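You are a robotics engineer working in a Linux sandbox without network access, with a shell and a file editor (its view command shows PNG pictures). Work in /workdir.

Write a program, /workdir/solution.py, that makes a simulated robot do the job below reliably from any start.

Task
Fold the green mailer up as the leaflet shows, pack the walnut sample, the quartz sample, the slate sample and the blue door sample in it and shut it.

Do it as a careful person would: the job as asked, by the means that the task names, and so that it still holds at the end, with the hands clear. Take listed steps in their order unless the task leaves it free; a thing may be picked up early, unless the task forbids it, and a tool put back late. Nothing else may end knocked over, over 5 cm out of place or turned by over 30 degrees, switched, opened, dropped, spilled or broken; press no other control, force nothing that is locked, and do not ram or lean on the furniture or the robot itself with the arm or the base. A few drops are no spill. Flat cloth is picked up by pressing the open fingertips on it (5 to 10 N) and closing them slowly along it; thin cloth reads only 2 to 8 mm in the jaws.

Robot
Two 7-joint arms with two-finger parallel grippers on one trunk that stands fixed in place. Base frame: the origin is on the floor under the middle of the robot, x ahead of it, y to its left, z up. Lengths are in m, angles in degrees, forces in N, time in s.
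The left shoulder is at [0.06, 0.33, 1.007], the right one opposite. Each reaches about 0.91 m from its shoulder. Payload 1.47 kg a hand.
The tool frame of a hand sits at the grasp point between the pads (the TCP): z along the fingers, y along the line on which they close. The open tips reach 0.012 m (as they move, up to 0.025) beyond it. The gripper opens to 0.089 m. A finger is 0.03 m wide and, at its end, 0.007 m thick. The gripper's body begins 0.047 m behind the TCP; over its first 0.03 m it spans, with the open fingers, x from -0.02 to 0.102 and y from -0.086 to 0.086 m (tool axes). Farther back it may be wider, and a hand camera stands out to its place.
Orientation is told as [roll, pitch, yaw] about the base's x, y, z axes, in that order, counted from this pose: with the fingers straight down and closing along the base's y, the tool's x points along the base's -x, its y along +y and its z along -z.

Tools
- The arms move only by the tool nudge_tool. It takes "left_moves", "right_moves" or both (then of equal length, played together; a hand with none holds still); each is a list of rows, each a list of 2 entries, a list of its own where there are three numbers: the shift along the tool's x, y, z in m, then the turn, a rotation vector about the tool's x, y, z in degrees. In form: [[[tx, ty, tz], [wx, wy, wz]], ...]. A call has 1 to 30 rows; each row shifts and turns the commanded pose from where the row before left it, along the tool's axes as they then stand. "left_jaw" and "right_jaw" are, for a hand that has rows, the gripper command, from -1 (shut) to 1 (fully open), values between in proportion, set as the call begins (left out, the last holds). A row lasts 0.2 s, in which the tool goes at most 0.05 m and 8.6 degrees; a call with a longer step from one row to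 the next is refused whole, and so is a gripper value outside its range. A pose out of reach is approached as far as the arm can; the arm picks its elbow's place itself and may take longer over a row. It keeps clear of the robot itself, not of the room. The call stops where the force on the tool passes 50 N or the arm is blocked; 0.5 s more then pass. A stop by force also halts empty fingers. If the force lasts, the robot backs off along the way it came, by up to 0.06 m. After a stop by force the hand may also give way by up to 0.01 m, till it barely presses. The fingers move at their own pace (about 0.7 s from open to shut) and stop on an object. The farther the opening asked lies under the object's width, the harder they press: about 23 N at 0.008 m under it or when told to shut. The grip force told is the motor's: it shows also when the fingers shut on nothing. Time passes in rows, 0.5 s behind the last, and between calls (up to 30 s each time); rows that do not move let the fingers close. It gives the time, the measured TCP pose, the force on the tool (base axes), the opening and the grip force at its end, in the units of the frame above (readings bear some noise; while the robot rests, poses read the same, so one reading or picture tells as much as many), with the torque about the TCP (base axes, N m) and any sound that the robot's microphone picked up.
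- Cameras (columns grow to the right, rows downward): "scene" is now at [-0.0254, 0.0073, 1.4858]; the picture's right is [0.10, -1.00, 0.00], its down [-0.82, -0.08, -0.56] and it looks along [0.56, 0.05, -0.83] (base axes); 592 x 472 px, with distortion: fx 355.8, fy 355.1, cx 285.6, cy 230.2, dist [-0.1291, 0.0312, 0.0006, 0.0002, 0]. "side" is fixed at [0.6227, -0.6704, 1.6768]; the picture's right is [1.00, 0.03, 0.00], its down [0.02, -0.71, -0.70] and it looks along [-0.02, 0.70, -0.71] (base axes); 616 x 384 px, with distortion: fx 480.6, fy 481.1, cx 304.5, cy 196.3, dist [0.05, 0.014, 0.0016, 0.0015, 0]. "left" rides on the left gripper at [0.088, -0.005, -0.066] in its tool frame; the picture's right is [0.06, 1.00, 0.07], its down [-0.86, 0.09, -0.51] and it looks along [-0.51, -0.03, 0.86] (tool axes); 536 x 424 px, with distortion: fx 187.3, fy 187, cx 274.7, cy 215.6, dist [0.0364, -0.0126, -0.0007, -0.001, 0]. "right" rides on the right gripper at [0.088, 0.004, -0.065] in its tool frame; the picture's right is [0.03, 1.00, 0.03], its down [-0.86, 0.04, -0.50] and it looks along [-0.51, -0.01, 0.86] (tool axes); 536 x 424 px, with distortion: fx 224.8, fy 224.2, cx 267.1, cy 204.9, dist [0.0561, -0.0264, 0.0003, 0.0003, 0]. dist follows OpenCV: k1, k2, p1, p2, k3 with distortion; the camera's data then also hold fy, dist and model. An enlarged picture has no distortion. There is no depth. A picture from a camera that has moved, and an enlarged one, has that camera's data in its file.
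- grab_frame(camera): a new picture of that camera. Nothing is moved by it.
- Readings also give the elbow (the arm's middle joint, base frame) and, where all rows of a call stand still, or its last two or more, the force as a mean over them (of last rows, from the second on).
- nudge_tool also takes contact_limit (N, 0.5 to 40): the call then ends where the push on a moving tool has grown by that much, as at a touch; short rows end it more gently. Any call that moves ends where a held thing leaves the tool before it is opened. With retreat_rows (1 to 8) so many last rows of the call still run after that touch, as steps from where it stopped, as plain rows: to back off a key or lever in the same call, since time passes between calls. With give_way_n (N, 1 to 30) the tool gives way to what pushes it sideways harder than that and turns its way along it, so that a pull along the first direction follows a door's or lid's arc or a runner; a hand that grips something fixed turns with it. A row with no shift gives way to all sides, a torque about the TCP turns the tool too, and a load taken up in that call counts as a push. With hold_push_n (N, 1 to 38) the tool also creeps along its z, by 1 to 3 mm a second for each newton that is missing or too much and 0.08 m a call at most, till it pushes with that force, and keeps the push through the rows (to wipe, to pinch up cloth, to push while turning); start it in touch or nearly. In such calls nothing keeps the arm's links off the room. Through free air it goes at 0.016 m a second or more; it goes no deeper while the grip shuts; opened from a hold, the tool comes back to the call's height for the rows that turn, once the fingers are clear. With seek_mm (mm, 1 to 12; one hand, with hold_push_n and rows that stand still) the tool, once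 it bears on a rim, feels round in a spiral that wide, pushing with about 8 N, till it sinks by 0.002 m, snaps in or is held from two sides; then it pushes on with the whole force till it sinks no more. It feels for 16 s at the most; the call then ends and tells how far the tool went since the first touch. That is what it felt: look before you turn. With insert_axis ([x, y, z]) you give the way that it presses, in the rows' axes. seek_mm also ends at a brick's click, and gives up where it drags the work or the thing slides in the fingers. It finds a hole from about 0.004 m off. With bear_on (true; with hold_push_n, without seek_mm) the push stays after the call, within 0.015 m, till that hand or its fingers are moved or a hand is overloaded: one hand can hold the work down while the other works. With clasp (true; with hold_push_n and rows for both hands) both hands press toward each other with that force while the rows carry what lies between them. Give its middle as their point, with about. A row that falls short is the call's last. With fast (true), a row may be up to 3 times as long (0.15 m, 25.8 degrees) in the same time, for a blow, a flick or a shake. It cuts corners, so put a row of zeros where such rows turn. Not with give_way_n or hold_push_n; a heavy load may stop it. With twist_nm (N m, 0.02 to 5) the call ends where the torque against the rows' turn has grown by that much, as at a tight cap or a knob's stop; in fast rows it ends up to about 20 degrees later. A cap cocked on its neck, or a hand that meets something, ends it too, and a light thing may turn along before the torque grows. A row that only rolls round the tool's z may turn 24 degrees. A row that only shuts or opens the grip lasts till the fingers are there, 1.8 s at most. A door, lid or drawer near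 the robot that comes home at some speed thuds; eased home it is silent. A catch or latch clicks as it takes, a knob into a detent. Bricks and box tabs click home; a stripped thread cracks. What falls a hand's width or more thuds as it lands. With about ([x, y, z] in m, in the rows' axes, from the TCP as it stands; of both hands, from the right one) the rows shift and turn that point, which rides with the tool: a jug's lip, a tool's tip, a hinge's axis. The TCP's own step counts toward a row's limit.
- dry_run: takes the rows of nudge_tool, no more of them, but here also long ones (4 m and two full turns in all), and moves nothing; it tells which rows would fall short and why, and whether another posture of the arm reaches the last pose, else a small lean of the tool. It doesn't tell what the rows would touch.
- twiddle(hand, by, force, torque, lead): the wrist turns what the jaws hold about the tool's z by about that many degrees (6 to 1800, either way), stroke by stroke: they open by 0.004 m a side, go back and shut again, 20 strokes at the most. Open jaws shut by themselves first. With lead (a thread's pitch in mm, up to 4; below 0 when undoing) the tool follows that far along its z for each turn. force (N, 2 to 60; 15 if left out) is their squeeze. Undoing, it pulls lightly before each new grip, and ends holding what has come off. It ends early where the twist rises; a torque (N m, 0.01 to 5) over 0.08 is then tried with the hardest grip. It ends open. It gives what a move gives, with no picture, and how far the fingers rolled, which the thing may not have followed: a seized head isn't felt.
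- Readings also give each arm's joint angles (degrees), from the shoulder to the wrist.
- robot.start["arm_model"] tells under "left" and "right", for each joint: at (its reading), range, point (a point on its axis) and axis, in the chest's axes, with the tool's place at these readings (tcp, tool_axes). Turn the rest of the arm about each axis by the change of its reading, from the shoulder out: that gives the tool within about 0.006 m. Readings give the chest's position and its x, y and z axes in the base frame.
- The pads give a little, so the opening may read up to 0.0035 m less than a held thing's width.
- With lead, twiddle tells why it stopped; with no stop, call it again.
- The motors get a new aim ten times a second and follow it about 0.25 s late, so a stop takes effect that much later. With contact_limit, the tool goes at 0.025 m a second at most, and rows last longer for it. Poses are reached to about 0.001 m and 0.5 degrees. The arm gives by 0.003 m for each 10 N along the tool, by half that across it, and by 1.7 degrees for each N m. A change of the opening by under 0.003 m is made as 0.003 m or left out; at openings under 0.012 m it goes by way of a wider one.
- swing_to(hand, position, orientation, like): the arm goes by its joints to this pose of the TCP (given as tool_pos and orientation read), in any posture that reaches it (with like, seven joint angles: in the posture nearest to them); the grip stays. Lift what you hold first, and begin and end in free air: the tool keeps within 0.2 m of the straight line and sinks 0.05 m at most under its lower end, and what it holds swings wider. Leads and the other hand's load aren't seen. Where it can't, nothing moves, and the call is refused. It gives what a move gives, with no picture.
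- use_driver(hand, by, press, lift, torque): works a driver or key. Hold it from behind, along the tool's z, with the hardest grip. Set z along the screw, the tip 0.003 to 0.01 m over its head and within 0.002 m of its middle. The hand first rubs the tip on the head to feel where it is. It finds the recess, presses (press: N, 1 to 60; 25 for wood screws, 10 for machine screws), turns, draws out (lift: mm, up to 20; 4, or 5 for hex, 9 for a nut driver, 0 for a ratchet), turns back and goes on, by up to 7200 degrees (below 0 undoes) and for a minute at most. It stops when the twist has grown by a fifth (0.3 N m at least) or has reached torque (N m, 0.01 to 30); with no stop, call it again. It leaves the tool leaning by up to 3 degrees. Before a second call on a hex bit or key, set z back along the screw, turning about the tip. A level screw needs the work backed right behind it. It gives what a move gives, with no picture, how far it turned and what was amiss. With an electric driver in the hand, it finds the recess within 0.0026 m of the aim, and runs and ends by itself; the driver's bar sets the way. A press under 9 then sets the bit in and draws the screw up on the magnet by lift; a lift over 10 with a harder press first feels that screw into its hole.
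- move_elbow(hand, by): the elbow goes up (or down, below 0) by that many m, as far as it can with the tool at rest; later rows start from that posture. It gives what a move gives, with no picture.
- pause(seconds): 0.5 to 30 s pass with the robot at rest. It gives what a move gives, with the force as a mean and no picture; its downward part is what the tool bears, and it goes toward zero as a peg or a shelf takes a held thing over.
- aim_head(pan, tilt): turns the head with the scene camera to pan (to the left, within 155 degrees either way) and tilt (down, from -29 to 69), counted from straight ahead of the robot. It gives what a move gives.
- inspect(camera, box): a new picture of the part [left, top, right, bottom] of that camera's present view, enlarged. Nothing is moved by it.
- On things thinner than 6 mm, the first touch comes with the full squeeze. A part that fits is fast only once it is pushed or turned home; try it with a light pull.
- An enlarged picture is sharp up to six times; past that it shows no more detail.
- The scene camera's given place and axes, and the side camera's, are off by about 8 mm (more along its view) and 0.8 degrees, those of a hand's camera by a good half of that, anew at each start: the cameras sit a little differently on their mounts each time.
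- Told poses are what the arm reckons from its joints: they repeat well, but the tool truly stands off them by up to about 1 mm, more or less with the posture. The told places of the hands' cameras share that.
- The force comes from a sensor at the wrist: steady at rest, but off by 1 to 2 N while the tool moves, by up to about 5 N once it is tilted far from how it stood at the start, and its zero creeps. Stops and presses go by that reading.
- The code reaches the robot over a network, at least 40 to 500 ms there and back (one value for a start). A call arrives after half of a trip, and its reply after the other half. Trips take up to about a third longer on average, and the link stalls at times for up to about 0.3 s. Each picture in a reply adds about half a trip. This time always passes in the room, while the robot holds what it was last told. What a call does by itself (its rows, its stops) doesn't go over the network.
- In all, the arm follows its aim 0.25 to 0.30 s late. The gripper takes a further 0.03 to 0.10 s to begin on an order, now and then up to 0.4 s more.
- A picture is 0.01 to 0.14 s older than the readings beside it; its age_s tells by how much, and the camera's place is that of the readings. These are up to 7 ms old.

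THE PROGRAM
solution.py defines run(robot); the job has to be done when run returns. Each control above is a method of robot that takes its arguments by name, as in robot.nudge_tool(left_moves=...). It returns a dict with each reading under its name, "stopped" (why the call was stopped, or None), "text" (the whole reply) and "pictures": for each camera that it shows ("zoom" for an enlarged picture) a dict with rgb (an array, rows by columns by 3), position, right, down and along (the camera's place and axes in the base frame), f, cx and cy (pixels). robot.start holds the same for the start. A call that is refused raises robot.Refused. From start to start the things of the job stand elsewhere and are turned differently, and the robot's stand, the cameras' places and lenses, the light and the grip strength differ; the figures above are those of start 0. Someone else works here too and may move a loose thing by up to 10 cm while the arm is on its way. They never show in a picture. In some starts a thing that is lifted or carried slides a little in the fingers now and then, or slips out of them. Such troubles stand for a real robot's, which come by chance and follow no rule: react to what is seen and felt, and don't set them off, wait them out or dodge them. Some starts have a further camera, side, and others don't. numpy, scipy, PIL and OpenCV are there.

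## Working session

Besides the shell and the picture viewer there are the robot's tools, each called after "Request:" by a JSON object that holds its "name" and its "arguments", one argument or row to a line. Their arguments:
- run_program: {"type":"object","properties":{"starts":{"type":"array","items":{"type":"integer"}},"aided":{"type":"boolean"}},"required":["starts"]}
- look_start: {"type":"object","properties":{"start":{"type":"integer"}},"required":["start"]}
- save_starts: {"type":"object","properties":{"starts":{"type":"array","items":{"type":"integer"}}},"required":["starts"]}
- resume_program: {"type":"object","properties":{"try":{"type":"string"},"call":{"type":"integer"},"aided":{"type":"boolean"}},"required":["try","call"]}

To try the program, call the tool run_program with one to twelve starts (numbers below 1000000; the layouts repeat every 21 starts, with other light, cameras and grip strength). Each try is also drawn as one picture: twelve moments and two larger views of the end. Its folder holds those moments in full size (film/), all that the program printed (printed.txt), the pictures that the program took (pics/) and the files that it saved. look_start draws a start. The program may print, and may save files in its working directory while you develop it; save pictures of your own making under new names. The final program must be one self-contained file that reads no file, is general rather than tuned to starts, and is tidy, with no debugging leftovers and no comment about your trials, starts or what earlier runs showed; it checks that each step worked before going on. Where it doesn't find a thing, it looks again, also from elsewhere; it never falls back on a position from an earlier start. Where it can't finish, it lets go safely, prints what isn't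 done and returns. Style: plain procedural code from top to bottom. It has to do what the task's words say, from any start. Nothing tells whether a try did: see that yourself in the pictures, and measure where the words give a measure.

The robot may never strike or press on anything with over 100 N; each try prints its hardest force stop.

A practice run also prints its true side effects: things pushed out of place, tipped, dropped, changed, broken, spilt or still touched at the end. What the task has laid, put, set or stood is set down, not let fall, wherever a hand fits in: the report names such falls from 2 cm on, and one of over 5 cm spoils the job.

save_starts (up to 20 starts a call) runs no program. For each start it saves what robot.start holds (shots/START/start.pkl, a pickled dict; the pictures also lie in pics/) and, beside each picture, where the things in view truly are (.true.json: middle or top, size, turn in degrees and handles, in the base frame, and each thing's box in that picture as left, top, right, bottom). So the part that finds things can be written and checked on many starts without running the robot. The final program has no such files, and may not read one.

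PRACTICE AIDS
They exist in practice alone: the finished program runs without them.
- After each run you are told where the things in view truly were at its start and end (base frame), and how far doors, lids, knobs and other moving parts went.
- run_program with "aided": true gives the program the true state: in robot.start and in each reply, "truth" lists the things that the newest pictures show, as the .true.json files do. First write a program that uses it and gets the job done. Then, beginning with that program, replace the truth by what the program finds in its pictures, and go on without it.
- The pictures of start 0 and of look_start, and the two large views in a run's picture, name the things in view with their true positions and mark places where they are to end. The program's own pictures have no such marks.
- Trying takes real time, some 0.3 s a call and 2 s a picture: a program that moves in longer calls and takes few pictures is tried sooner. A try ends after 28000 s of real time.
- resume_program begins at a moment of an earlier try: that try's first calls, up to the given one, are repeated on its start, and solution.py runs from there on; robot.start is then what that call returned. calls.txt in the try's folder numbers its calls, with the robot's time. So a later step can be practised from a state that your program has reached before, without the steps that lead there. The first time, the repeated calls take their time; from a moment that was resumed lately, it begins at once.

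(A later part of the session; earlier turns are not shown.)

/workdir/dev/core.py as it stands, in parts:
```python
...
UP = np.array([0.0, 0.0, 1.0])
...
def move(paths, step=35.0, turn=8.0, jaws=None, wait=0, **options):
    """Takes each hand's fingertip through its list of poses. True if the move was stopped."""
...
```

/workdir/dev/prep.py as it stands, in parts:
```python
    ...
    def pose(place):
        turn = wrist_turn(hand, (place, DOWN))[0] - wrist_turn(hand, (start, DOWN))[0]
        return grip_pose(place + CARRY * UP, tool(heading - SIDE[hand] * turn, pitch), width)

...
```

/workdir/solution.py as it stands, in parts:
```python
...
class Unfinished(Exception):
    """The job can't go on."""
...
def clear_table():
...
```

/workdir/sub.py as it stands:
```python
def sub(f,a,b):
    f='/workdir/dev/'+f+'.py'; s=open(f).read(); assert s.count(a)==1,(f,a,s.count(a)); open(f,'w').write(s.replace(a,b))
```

View /tmp/m.png

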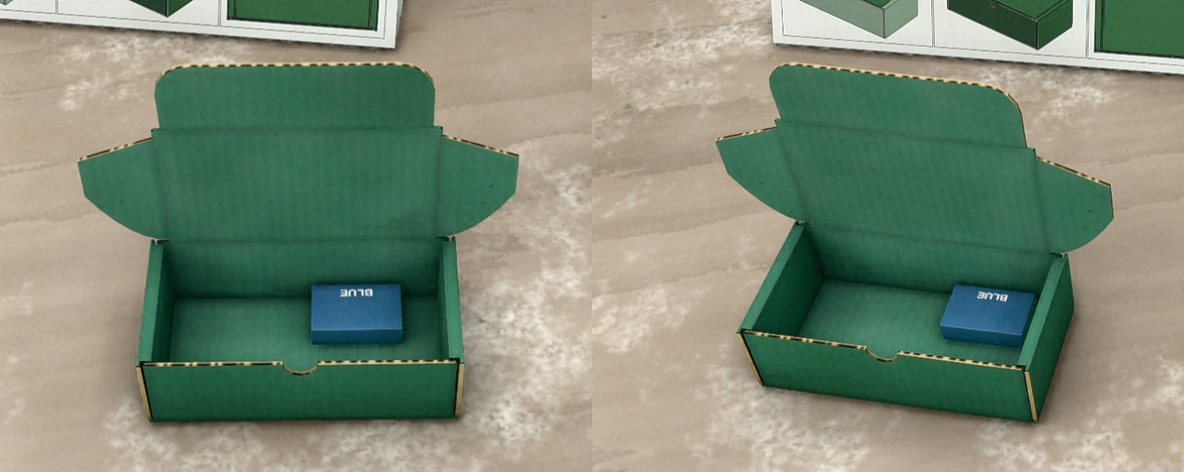

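```bash
cd /workdir; python3 - <<'E'
from sub import sub
sub('fold','(s * 165, -18, 72), (slot[0], -18, 72)','(s * 165, -18, 86), (slot[0], -18, 86)')
sub('prep','move({hand: (pose[0] - 5 * UP, pose[1])}, step=4, contact_limit=3)','move({hand: (pose[0] - 5 * UP, pose[1])}, step=2.5, contact_limit=3)')
E
for s in 500 501 508; do grep -B2 -A5 "held thing" runs/082_start$s/log.txt | grep -v " lid " | cut -c1-120 | head -16; done; sed -n 1,300p dev/fold.py
```

```text
#43 park 489,357,741 -50 left 9 0 60 443,403,741 9.0
#46 sample left 0.80 492,360 -81.0 s 1,2 -1
   [50 nudge_tool] stopped in row 4 (left hand): the held thing left the tool; the commanded pose is now the measured on
#56 sample scene 0.84 487,358 -90.0 s 4,4 1
#57 sample scene 0.85 744,-174 27.0 b 1,-1 -2
#58 sample scene 0.78 641,375 -54.0 w 5,3 0
#59 sample scene 0.67 544,-271 -66.0 q -0,-0 -1
#59 park 487,358,741 -51 left 0 0 60 443,403,741 0.0
--
#94 park 744,-174,741 -24 right 27 0 40 742,-260,741 27.0
#97 sample right 0.85 747,-179 24.0 b -2,4 1
   [101 nudge_tool] stopped in row 5 (right hand): the held thing left the tool; the commanded pose is now the measured 
#107 sample scene 0.87 744,-215 24.0 b 1,-1 0
#108 sample scene 0.85 440,399 -90.0 s 4,5 0
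#109 sample scene 0.78 641,375 -54.0 w 5,3 0
#110 sample scene 0.67 645,-306 -66.0 q 0,-2 0
#43 park 549,-274,746 -38 right 0 0 60 621,-312,746 0.0
#47 sample right 0.80 552,-273 -90.0 q -3,-2 -1
   [51 nudge_tool] stopped in row 7 (right hand): the held thing left the tool; the commanded pose is now the measured o
#57 sample scene 0.83 397,379 -63.0 s 1,1 -2
#58 sample scene 0.87 622,365 72.0 b 3,0 0
#59 sample scene 0.78 801,-183 57.0 w 2,-2 1
#60 sample scene 0.78 598,-301 78.0 q 0,-1 0
#60 park 801,-183,746 -11 right 57 -15 40 731,-256,746 57.0
--
   [467 nudge_tool] stopped in row 1 (right hand): the held thing left the tool; the commanded pose is now the measured 
#471 home r -0.2,-38.4,57.4 e -0.2,-0.4,2.4 F 1.9,-1.2,4.1 Lwg=90 lid=92 Rwg=89 T=88 |-0.1,1.9,0.7,-0.1
#475 check r 209.9,-0.3,100.8 e -0.1,-0.3,0.8 F 0.4,0.1,-0.8 w88.8 lid=92 Rwg=89 T=88 |-0.4,1.6,0.7,-0.0
#476 locate 0.90 531,-0,746 -88.7 lid:43 lid=92 Rwg=89 T=88 |0.5,-0.2,0.7,-0.2
#477 locate 1.00 531,-0,746 -88.7 lid:90 lid=92 Rwg=89 T=88 |0.5,-0.2,0.7,-0.2
#44 park 712,-16,746 14 right 72 -15 40 689,-448,746 112.0
#47 sample right 0.65 713,-15 72.0 w 1,-0 0
   [51 nudge_tool] stopped in row 5 (right hand): the held thing left the tool; the commanded pose is now the measured o
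#57 sample scene 0.82 440,-489 -42.0 b -1,-2 2
#58 sample scene 0.77 610,-617 39.0 q -1,-1 1
#59 sample scene 0.70 711,-24 69.0 w 3,1 0
#60 sample scene 0.76 670,263 -45.0 s 3,5 0
#60 park 711,-24,746 13 right 69 -15 40 689,-448,746 29.0
#63 sample right 0.67 714,-23 69.0 w 0,0 0
   [67 nudge_tool] stopped in row 5 (right hand): the held thing left the tool; the commanded pose is now the measured o
#73 sample scene 0.81 440,-489 -42.0 b -1,-2 2
#74 sample scene 0.77 610,-617 39.0 q -1,-1 1
#75 sample scene 0.72 707,-60 63.0 w 3,0 -1
#76 sample scene 0.76 670,263 -45.0 s 3,5 0
#76 park 707,-60,746 -8 right 63 0 40 541,-552,746 63.0
--


# ---------------------------------------------------------------- holding the mailer

def sided(hand, pitch, forward=0.0):
    """Camera toward the hand's own side; the body leans that way by pitch and toward the front by forward."""
    return tool(90 - 90 * SIDE[hand], pitch, -SIDE[hand] * forward)


def aside(hand):
    return at(SIDE[hand] * 290, -30, 150, sided(hand, 15))


def hold(hand, u, v, axes, top=CARD, push=22.0):
    """Presses the mailer onto the table without pushing it sideways, and keeps pressing."""
    G["holder"], z = hand, top + lowest(axes)
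    go({hand: at(u, v, z + 7, axes)}, step=15, wait=2)
    zero = force(hand)
    if not move({hand: at(u, v, z - 6, axes)}, step=3, contact_limit=3):
        raise Hindered("the mailer wasn't felt")
    go({hand: shifted(hand, [0, 0, -push / 3])}, wait=1)
    for _ in range(2):
        felt = force(hand) - zero
        go({hand: shifted(hand, np.clip([felt[0] / 1.6, felt[1] / 1.6, (felt[2] - push) / 1.7], -8, 8))}, wait=1)
    go({hand: G["aim"][hand]}, hold_push_n=push, bear_on=True, insert_axis=(-G["aim"][hand][1][2]).tolist())
    note("hold", hand); J(hand)


def let_go(hand):
    go({hand: shifted(hand, [0, 0, 35])}, step=12, wait=2)
    G["aim"][hand] = measured(hand)


def pinch_front(hand, u, pitch):
    """Comes in low from the front and takes the standing front wall between the pads."""
    G["holder"], s, axes = hand, SIDE[hand], sided(hand, pitch)
    v = -51.4 - 48 * cos(G["folds"]["front"])
    go({hand: [at(s * 170, -85, 110, axes), at(s * (u + 10), -85, 78, axes), at(s * u, v, 70, axes)]}, jaws={hand: 22}, wait=1)
    go({hand: at(s * u, v, 35, axes)}, step=5, contact_limit=8)
    go({hand: at(s * u, -51.4, 35, axes)}, jaws={hand: 0}, wait=3)
    note("pinch", hand)
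    if not 1.5 < opening(hand) < 4.5:
        raise Hindered("the front wall isn't between the pads")


def leave_front(hand, u, pitch):
    s, axes = SIDE[hand], sided(hand, pitch)
    go({hand: at(s * u, -51.4, 35, axes)}, wait=1)
    go({hand: at(s * u, -51.4, 35, axes)}, jaws={hand: 22}, wait=2)
    move({hand: [at(s * u, -53, 70, axes), at(s * (u + 10), -85, 78, axes), at(s * 170, -85, 110, axes)]})
    go({h: aside(h) for h in HANDS})


def steady(hand, u, pitch, tilt=0.0, press=0.0):
    """The pose of a hand on the front wall that presses the box down, or tips it over its own side."""
    s = SIDE[hand]
    turn, pivot = rot([0, s, 0], tilt), np.array([s * 98.0, 0, 0])
    return at(*(turn @ (np.array([s * u, -51.4, 35 - press]) - pivot) + pivot), turn @ sided(hand, pitch))


# ---------------------------------------------------------------- folding the tray

def sideways(hand, lean):
    """Camera up; the body leans far toward the hand's own side."""
    return tool(90 + 90 * SIDE[hand], -lean)


def behind_tuck(hand, angle, lean):
    return against("tuck", {"back": angle - 8, "lid": 9, "tuck": 3}, SIDE[hand] * 60, 232, sideways(hand, lean))


def near_hand():
    """The hand on the side where a blank that lies square to the table is easier to reach."""
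    return "left" if G["square"] > 0 else "right"


def start_back():
    """Rocks the blank over the table's edge, so that a finger gets under its far end, and bends the back wall up."""
    if G["folds"].get("back", 0) < 20:
        bring_to_edge()
    hand = near_hand()
    s, holder = SIDE[hand], OTHER[hand]
    rocker, presser, lifter = tool(270), tool(270, 27), sideways(hand, 62)
    low, depth = lowest(lifter) + 4, 1 - 0.31 * table_place(at(-s * 30, -94, 0, DOWN)[0])[0]
    reach(holder, at(-s * 30, -109, 80, rocker))
    go({holder: at(-s * 30, -109, 10, rocker),
        hand: [at(s * 200, 150, 130, tool(90 + s * 30, -20)), at(s * 130, 210, 90, lifter), at(s * 120, 230, low + 15, lifter)]}, jaws=SHUT)
    go({holder: at(-s * 30, -108, CARD - depth, rocker), hand: at(s * 120, 230, low, lifter)}, step=4, wait=1)
    note("seesaw", *HANDS); J("left"); J("right")
    go({hand: at(s * 62, 231, low, lifter)}, step=20)
    go({holder: [at(-s * 30, -109, z, rocker) for z in (-4, 0, 4, 10, 45)] + [at(s * 15, -15, z, presser) for z in (45, 35, 25, 19)]})
    # Rocking makes the blank slide a little toward the edge.
    G["origin"] = at(-s * 2, -10, 0, DOWN)[0]
    note("over", *HANDS)
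    hold(holder, s * 17, -5, presser)
    go({hand: [behind_tuck(hand, a, 62) for a in range(16, 117, 10)]}, step=20, wait=12)
    note("B", *HANDS); J(hand)
    go({hand: [behind_tuck(hand, a, 62) for a in (95, 80, 65, 50)] + [at(s * 170, 175, 135, sideways(hand, 55))]}, step=25)
    let_go(holder)
    go({hand: [at(s * 290, 120, 150, tool(90)), aside(hand)], holder: at(-s * 40, -40, 150, rocker)})
    reach(holder, aside(holder))
    G["folds"]["back"] = 55
    locate("back", "lid")
    return G["folds"]["back"] > 45


def front_stands():
    return G["folds"].get("front", 0) > 72


def fold_front():
    """Lifts the overhanging front wall from below and folds it far over, so that it springs back to upright."""
    if front_stands():
        return True
    holder = near_hand()
    hand, s = OTHER[holder], -SIDE[holder]
    skew = rot(UP, -25 * s)
    presser, lifter = sided(holder, 25), sided(hand, 0, 20) @ skew

    def below(angle, depth, gap):
        edge = np.array([s * 30, -51.4 - 57 * cos(angle), 57 * sin(angle)])
        return at(*(edge + lifter @ skew.T @ [0, s * (18 + gap), depth]), lifter)

    def outside(angle):
        axes = sided(hand, np.interp(angle, [90, 120], [0, 14]), np.interp(angle, [90, 130], [20, 10]))
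        return against("front", {"front": angle}, s * 30, -95.4, axes @ rot(UP, np.interp(angle, [90, 130], [-25 * s, 0])))

    go({holder: [at(-s * 60, 0, 90, presser), at(s * 15, 16, 75, presser), at(s * 15, 16, 30, presser)],
        hand: [at(s * 170, -140, 90, lifter), at(s * 30, -140, 60, lifter), below(0, -15, 12)]}, jaws=SHUT)
    hold(holder, s * 15, 16, presser)
    go({hand: [below(0, 36, 12), below(0, 36, 2)]}, step=12)
    note("below", *HANDS); J(hand)
    go({hand: [below(*key, -2) for key in ((0, 36), (5, 30), (12, 25), (20, 21), (30, 18), (45, 15), (60, 14), (75, 14))]}, step=8)
    note("F75", *HANDS)
    go({hand: [outside(a) for a in (90, 105, 120, 135)]}, step=10)
    # From here on the ears bear on the side flaps and have to give way.
    go({hand: [outside(142), outside(150)]}, step=2)
    go({hand: shifted(hand, [0, 0, -4])}, step=2, wait=18)
    note("F150", *HANDS); J(hand)
    go({hand: [outside(a) for a in (135, 110, 90, 70)] + [at(s * 30, -95, 90, lifter)]}, step=15)
    let_go(holder)
    go({holder: [at(-s * 10, 0, 90, presser), aside(holder)], hand: [at(s * 120, -95, 110, lifter), aside(hand)]})
    G["folds"]["front"] = 84
    locate("front", "back")
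    return front_stands()


def work_spot():
    """Well onto the table, but while the lid still leans far back, near enough to reach behind it."""
    x, y, z = folding_spot()
    return np.array([x if G["folds"]["back"] > 70 else min(x, max(530, G["edge"] + 65)), y, z])


def at_spot():
    return np.linalg.norm(G["origin"] - work_spot()) < 25 and abs(wrap(G["yaw"] + 90)) < 8


def bring_to_spot():
    """Takes the mailer by its front wall and pushes it to where the work is done."""
    pinch_front("right", 30, 10)
    G["origin"], G["yaw"] = work_spot(), -90.0
    go({"right": steady("right", 30, 10)}, step=15)
    leave_front("right", 30, 10)
    locate()


def finish_back():
    """Folds the back wall far over, so that it springs back to upright."""
    presser, pusher = sided("right", 33), tool(0, -25, 8)
    first = min(G["folds"]["back"] - 10, 70)

    def upon(angle, u, v):
        return against("lid" if v > 125 else "back", {"back": angle}, u, v, pusher)

    entry = behind_tuck("left", first, 50)
    beside = entry[0] + rot(UP, G["yaw"]) @ [-90, 0, 0], entry[1]
    go({"left": [at(-290, 120, 150, tool(90)), beside], "right": [at(170, -10, 100, presser), at(125, -12, 50, presser)]}, jaws=SHUT)
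    hold("right", 125, -12, presser)
    go({"left": entry})
    go({"left": [behind_tuck("left", a, 50) for a in np.linspace(first, 146, 9)]}, step=20)
    note("B146", *HANDS); J("left")
    go({"left": [upon(140, -20, 170), upon(141, 20, 97)]}, step=12)
    go({"left": upon(150, 20, 97)}, step=3)
    go({"left": shifted("left", [0, 0, -9])}, step=3, wait=26)
    note("B150", *HANDS); J("left")
    go({"left": [upon(140, 20, 97), upon(130, -20, 170)] + [behind_tuck("left", a, 50) for a in (125, 110, 95, 80, 70)]}, step=20)
    go({"left": shifted("left", rot(UP, G["yaw"]) @ [-130, 0, 0])})
    let_go("right")
    go({"left": [at(-290, 120, 150, tool(90)), aside("left")], "right": [at(170, -10, 100, presser), aside("right")]})
    G["folds"]["back"] = 85
    locate("front", "back", "lid")
    return G["folds"]["back"] > 77


def fold_ears(hand):
    """Sweeps the two ears of one side far in, low down, so that they spring back to square."""
    s, holder = SIDE[hand], OTHER[hand]
    ears = hand + " back ear", hand + " front ear"

    def back(angle, gap=0):
        axes = sided(hand, np.interp(angle, [100, 149], [35, 27]), np.interp(angle, [0, 60, 110], [-3, 15, 22]))
        return against(ears[0], {"back": 89, ears[0]: angle}, s * 125, 55.4 + lowest(axes), axes, gap)

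    def front(angle, gap=0):
        axes = sided(hand, 20, np.interp(angle, [30, 130], [12, -4]))
        return against(ears[1], {"front": 90, ears[1]: angle}, s * 125, -55.4 - lowest(axes), axes, gap)

    pinch_front(holder, 45, 25)
    go({holder: steady(holder, 45, 25, press=7), hand: at(s * 200, 0, 70, sided(hand, 25))}, jaws={hand: 0})
    for ear, touch, v in zip(ears, (back, front), (90, -90)):
        if not G["folds"].get(ear):
            entry = touch(-10, 10)
            go({hand: [(at(s * 180, v, 25, DOWN)[0], entry[1]), entry]}, step=25)
            go({hand: [touch(a) for a in (0, 15, 30, 45, 60, 75, 90, 105, 120, 135, 149)]}, step=10, wait=12)
            note(ear, *HANDS)
            go({hand: [touch(a) for a in (130, 110, 90, 70)] + [at(s * 180, v / 5, 25, sided(hand, 20))]}, step=18)
    go({hand: at(s * 200, 0, 95, sided(hand, 15))}, wait=1)
    pic = grab(hand)
    for ear, v in zip(ears, (85, -85)):
        unfolded = placed(ear, grid(np.array([s * 124, v, 0]), 0, (9, 9), 3).reshape(-1, 3), {"front": 90, "back": 82}, G["origin"], G["yaw"])
        G["folds"][ear] = 0 if shows_green(pic, unfolded) else 80
    go({hand: aside(hand)})
    leave_front(holder, 45, 25)
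    locate("front", "back", "lid")
    return all(G["folds"][ear] for ear in ears)


def behind_wing(hand, angle, gap=0.0, back=89.5):
    folds = {"back": back, "lid": np.interp(angle, [0, 20, 60, 90, 130], [0, 6, 4, 0, -9]), hand + " wing": angle}
    return against(hand + " wing", folds, SIDE[hand] * 123, 165, sided(hand, 70), gap)


def roll_side(hand):
    """Raises a side flap, presses its top flat, rolls its inner wall over the ears and presses its tab into the slot."""
    s, holder = SIDE[hand], OTHER[hand]
    creases = hand + " outer", hand + " top", hand + " inner"
    beside = grid(at(s * 110, 0, 0, DOWN)[0], G["yaw"], (4, 40), 4).reshape(-1, 3)

    def edge(side, u, z, pitch=0):
        """The pose that puts the fingertip's outer (1) or inner (-1) edge there."""
        axes = sided(hand, pitch)
        return at(*(np.array([s * u, -20, z]) - side * 15 * axes[:, 0]), axes)

    def under(outer, bend, pitch):
        turn, shift = panel_pose(creases[2], dict(zip(creases, (outer, bend, bend))))
        u, _, z = turn @ [s * 203, 0, 0] + shift
        return edge(-1, s * u, z, pitch)

    pinch_front(holder, 45, 25)
    pressing = steady(holder, 45, 25, press=9)
    if G["folds"].get(holder + " outer", 0) < 80:
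        # While the back wall leans out, its ear stands too high for the side wall to close over it.
        beyond = at(s * 200, 110, 125, sided(hand, 70))
        go({holder: pressing, hand: [aside(hand), beyond, behind_wing(hand, 0, 8, 72)]}, jaws={hand: 0})
        go({hand: behind_wing(hand, 0, 0, 97)}, step=12, wait=3)
        go({hand: [behind_wing(hand, 0, 0, back) for back in (92, 89, 87, 85, 83)] + [behind_wing(hand, 0, 8, 78), beyond, aside(hand)]})
        note("straight")
    if G["folds"].get(creases[0], 0) < 20:
        go({hand: [edge(1, 270, 60, 42), edge(1, 261, 4, 42)], holder: [steady(holder, 45, 25), steady(holder, 45, 25, tilt=9)]},
           step=20, turn=4, jaws={hand: 0}, wait=1)
        note("tilt", *HANDS)
        go({hand: edge(1, 218, 4, 42)}, step=15)
        go({holder: [steady(holder, 45, 25), pressing]}, turn=3, wait=1)
        lift = (10, 5, 42), (20, 7, 42), (35, 8, 40), (50, 8, 35), (65, 8, 25), (80, 8, 15), (90, 10, 10), (90, 20, 10)
        go({hand: [under(*key) for key in lift] + [edge(1, 96, 80, 10), edge(1, 95, 70, 3)]}, step=10)
    else:
        go({hand: [edge(1, 270, 60, 40), edge(1, 225, 4, 40)], holder: pressing}, step=20, jaws={hand: 0})
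        lift = (170, 23), (135, 27), (112, 42), (102, 48), (102, 60), (98, 68), (85, 74), (80, 75)
        go({hand: [edge(-1, *key, 40) for key in lift] + [edge(1, 99, 58, 20), edge(1, 96, 59, 3)]}, step=6, turn=4)
    note("lift", hand)
    if G["folds"].get(creases[1]):
        go({hand: edge(1, 84, 50)}, step=2)
    else:
        go({hand: [edge(1, 95, 60, -11), edge(1, 95, 44, -11)]}, step=3, turn=3, wait=12)
        note("top", hand)
        if local(measured(hand)[0])[2] < 50:
            raise Hindered("the side wall wasn't felt")
        G["folds"][creases[1]] = 50
        go({hand: [edge(1, 90, 45, -6), edge(1, 84, 46)]}, step=1, wait=3)
    note("in", hand)
    go({hand: [edge(1, *key) for key in ((70, 38), (67, 21), (72, 8))]}, step=5, contact_limit=25)
    note("roll", hand)
    G["click"] = False
    for depth in (12, 16, 20, 24):
        if not G["click"]:
            braced = pressing[0] + rot(UP, G["yaw"]) @ [-s * depth, 0, 0], pressing[1]
            go({hand: [edge(1, *key, -3) for key in ((80, 11), (90, 15), (91 + depth, 15))], holder: [pressing, pressing, braced]}, step=3, wait=2)
            note("push", hand)
            go({hand: edge(1, 93 + depth, 3, -3)}, step=2, wait=4)
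            note("drag", hand)
            go({hand: edge(1, 86, 6, -3), holder: pressing}, step=2)
    lookout = edge(1, 68, 76)
    go({hand: [edge(1, 72, 18), lookout]}, wait=3)
    note("up", hand)
    seated = not shows_green(grab(hand), beside)
    if seated:
        go({hand: [edge(1, 112, z) for z in (72, 67, 63, 59, 55, 51, 47, 43)]}, wait=8)
        note("press", hand)
        height = local(measured(hand)[0])[2]
        go({hand: [edge(1, 112, z) for z in (50, 57, 64, 74)] + [lookout]}, wait=3)
```

```bash
cd /workdir; python3 - <<'E'
from sub import sub
sub('prep','''def clear_table():
    misses = 0
    for _ in range(10):''','''def clear_table():
    """Puts aside each sample that lies in the way of the blank."""
    misses = 0
    for _ in range(16):''')
sub('prep','''samples, misses // 2) else misses + 1
''','''samples, misses // 2) else misses + 1
    raise Unfinished("a sample stays in the way of the blank")
''')
E
./fin; head -12 solution.py; grep -n "#" solution.py | grep -v -- "----"
```

```text
undefined set() unused {'run'}
1590 lines; longest 160
"""Folds the green mailer, packs the four samples in it and shuts it.

Lengths are in mm, angles in degrees. A pose is the point of the shut fingertips and the tool's axes.
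The mailer's frame has its origin on the table under the middle of its floor: u to the right, v toward the lid, z up.
The card springs back, so each crease is folded well beyond square and held there.
"""
import cv2
import numpy as np
from scipy import ndimage
from scipy.spatial.transform import Rotation

HANDS = ("left", "right")
148:# Panel: parent, a point of its crease, the way it folds, and its outline on the flat blank.
213:# Concave corners of the blank, for the left and the right fingertip, between which it can neither slip nor turn.
1106:    # Rocking makes the blank slide a little toward the edge.
1146:    # From here on the ears bear on the side flaps and have to give way.
1258:        # While the back wall leans out, its ear stands too high for the side wall to close over it.
1496:        # A lid that has been part way down yields, so that folding the tuck would push the box away.
```

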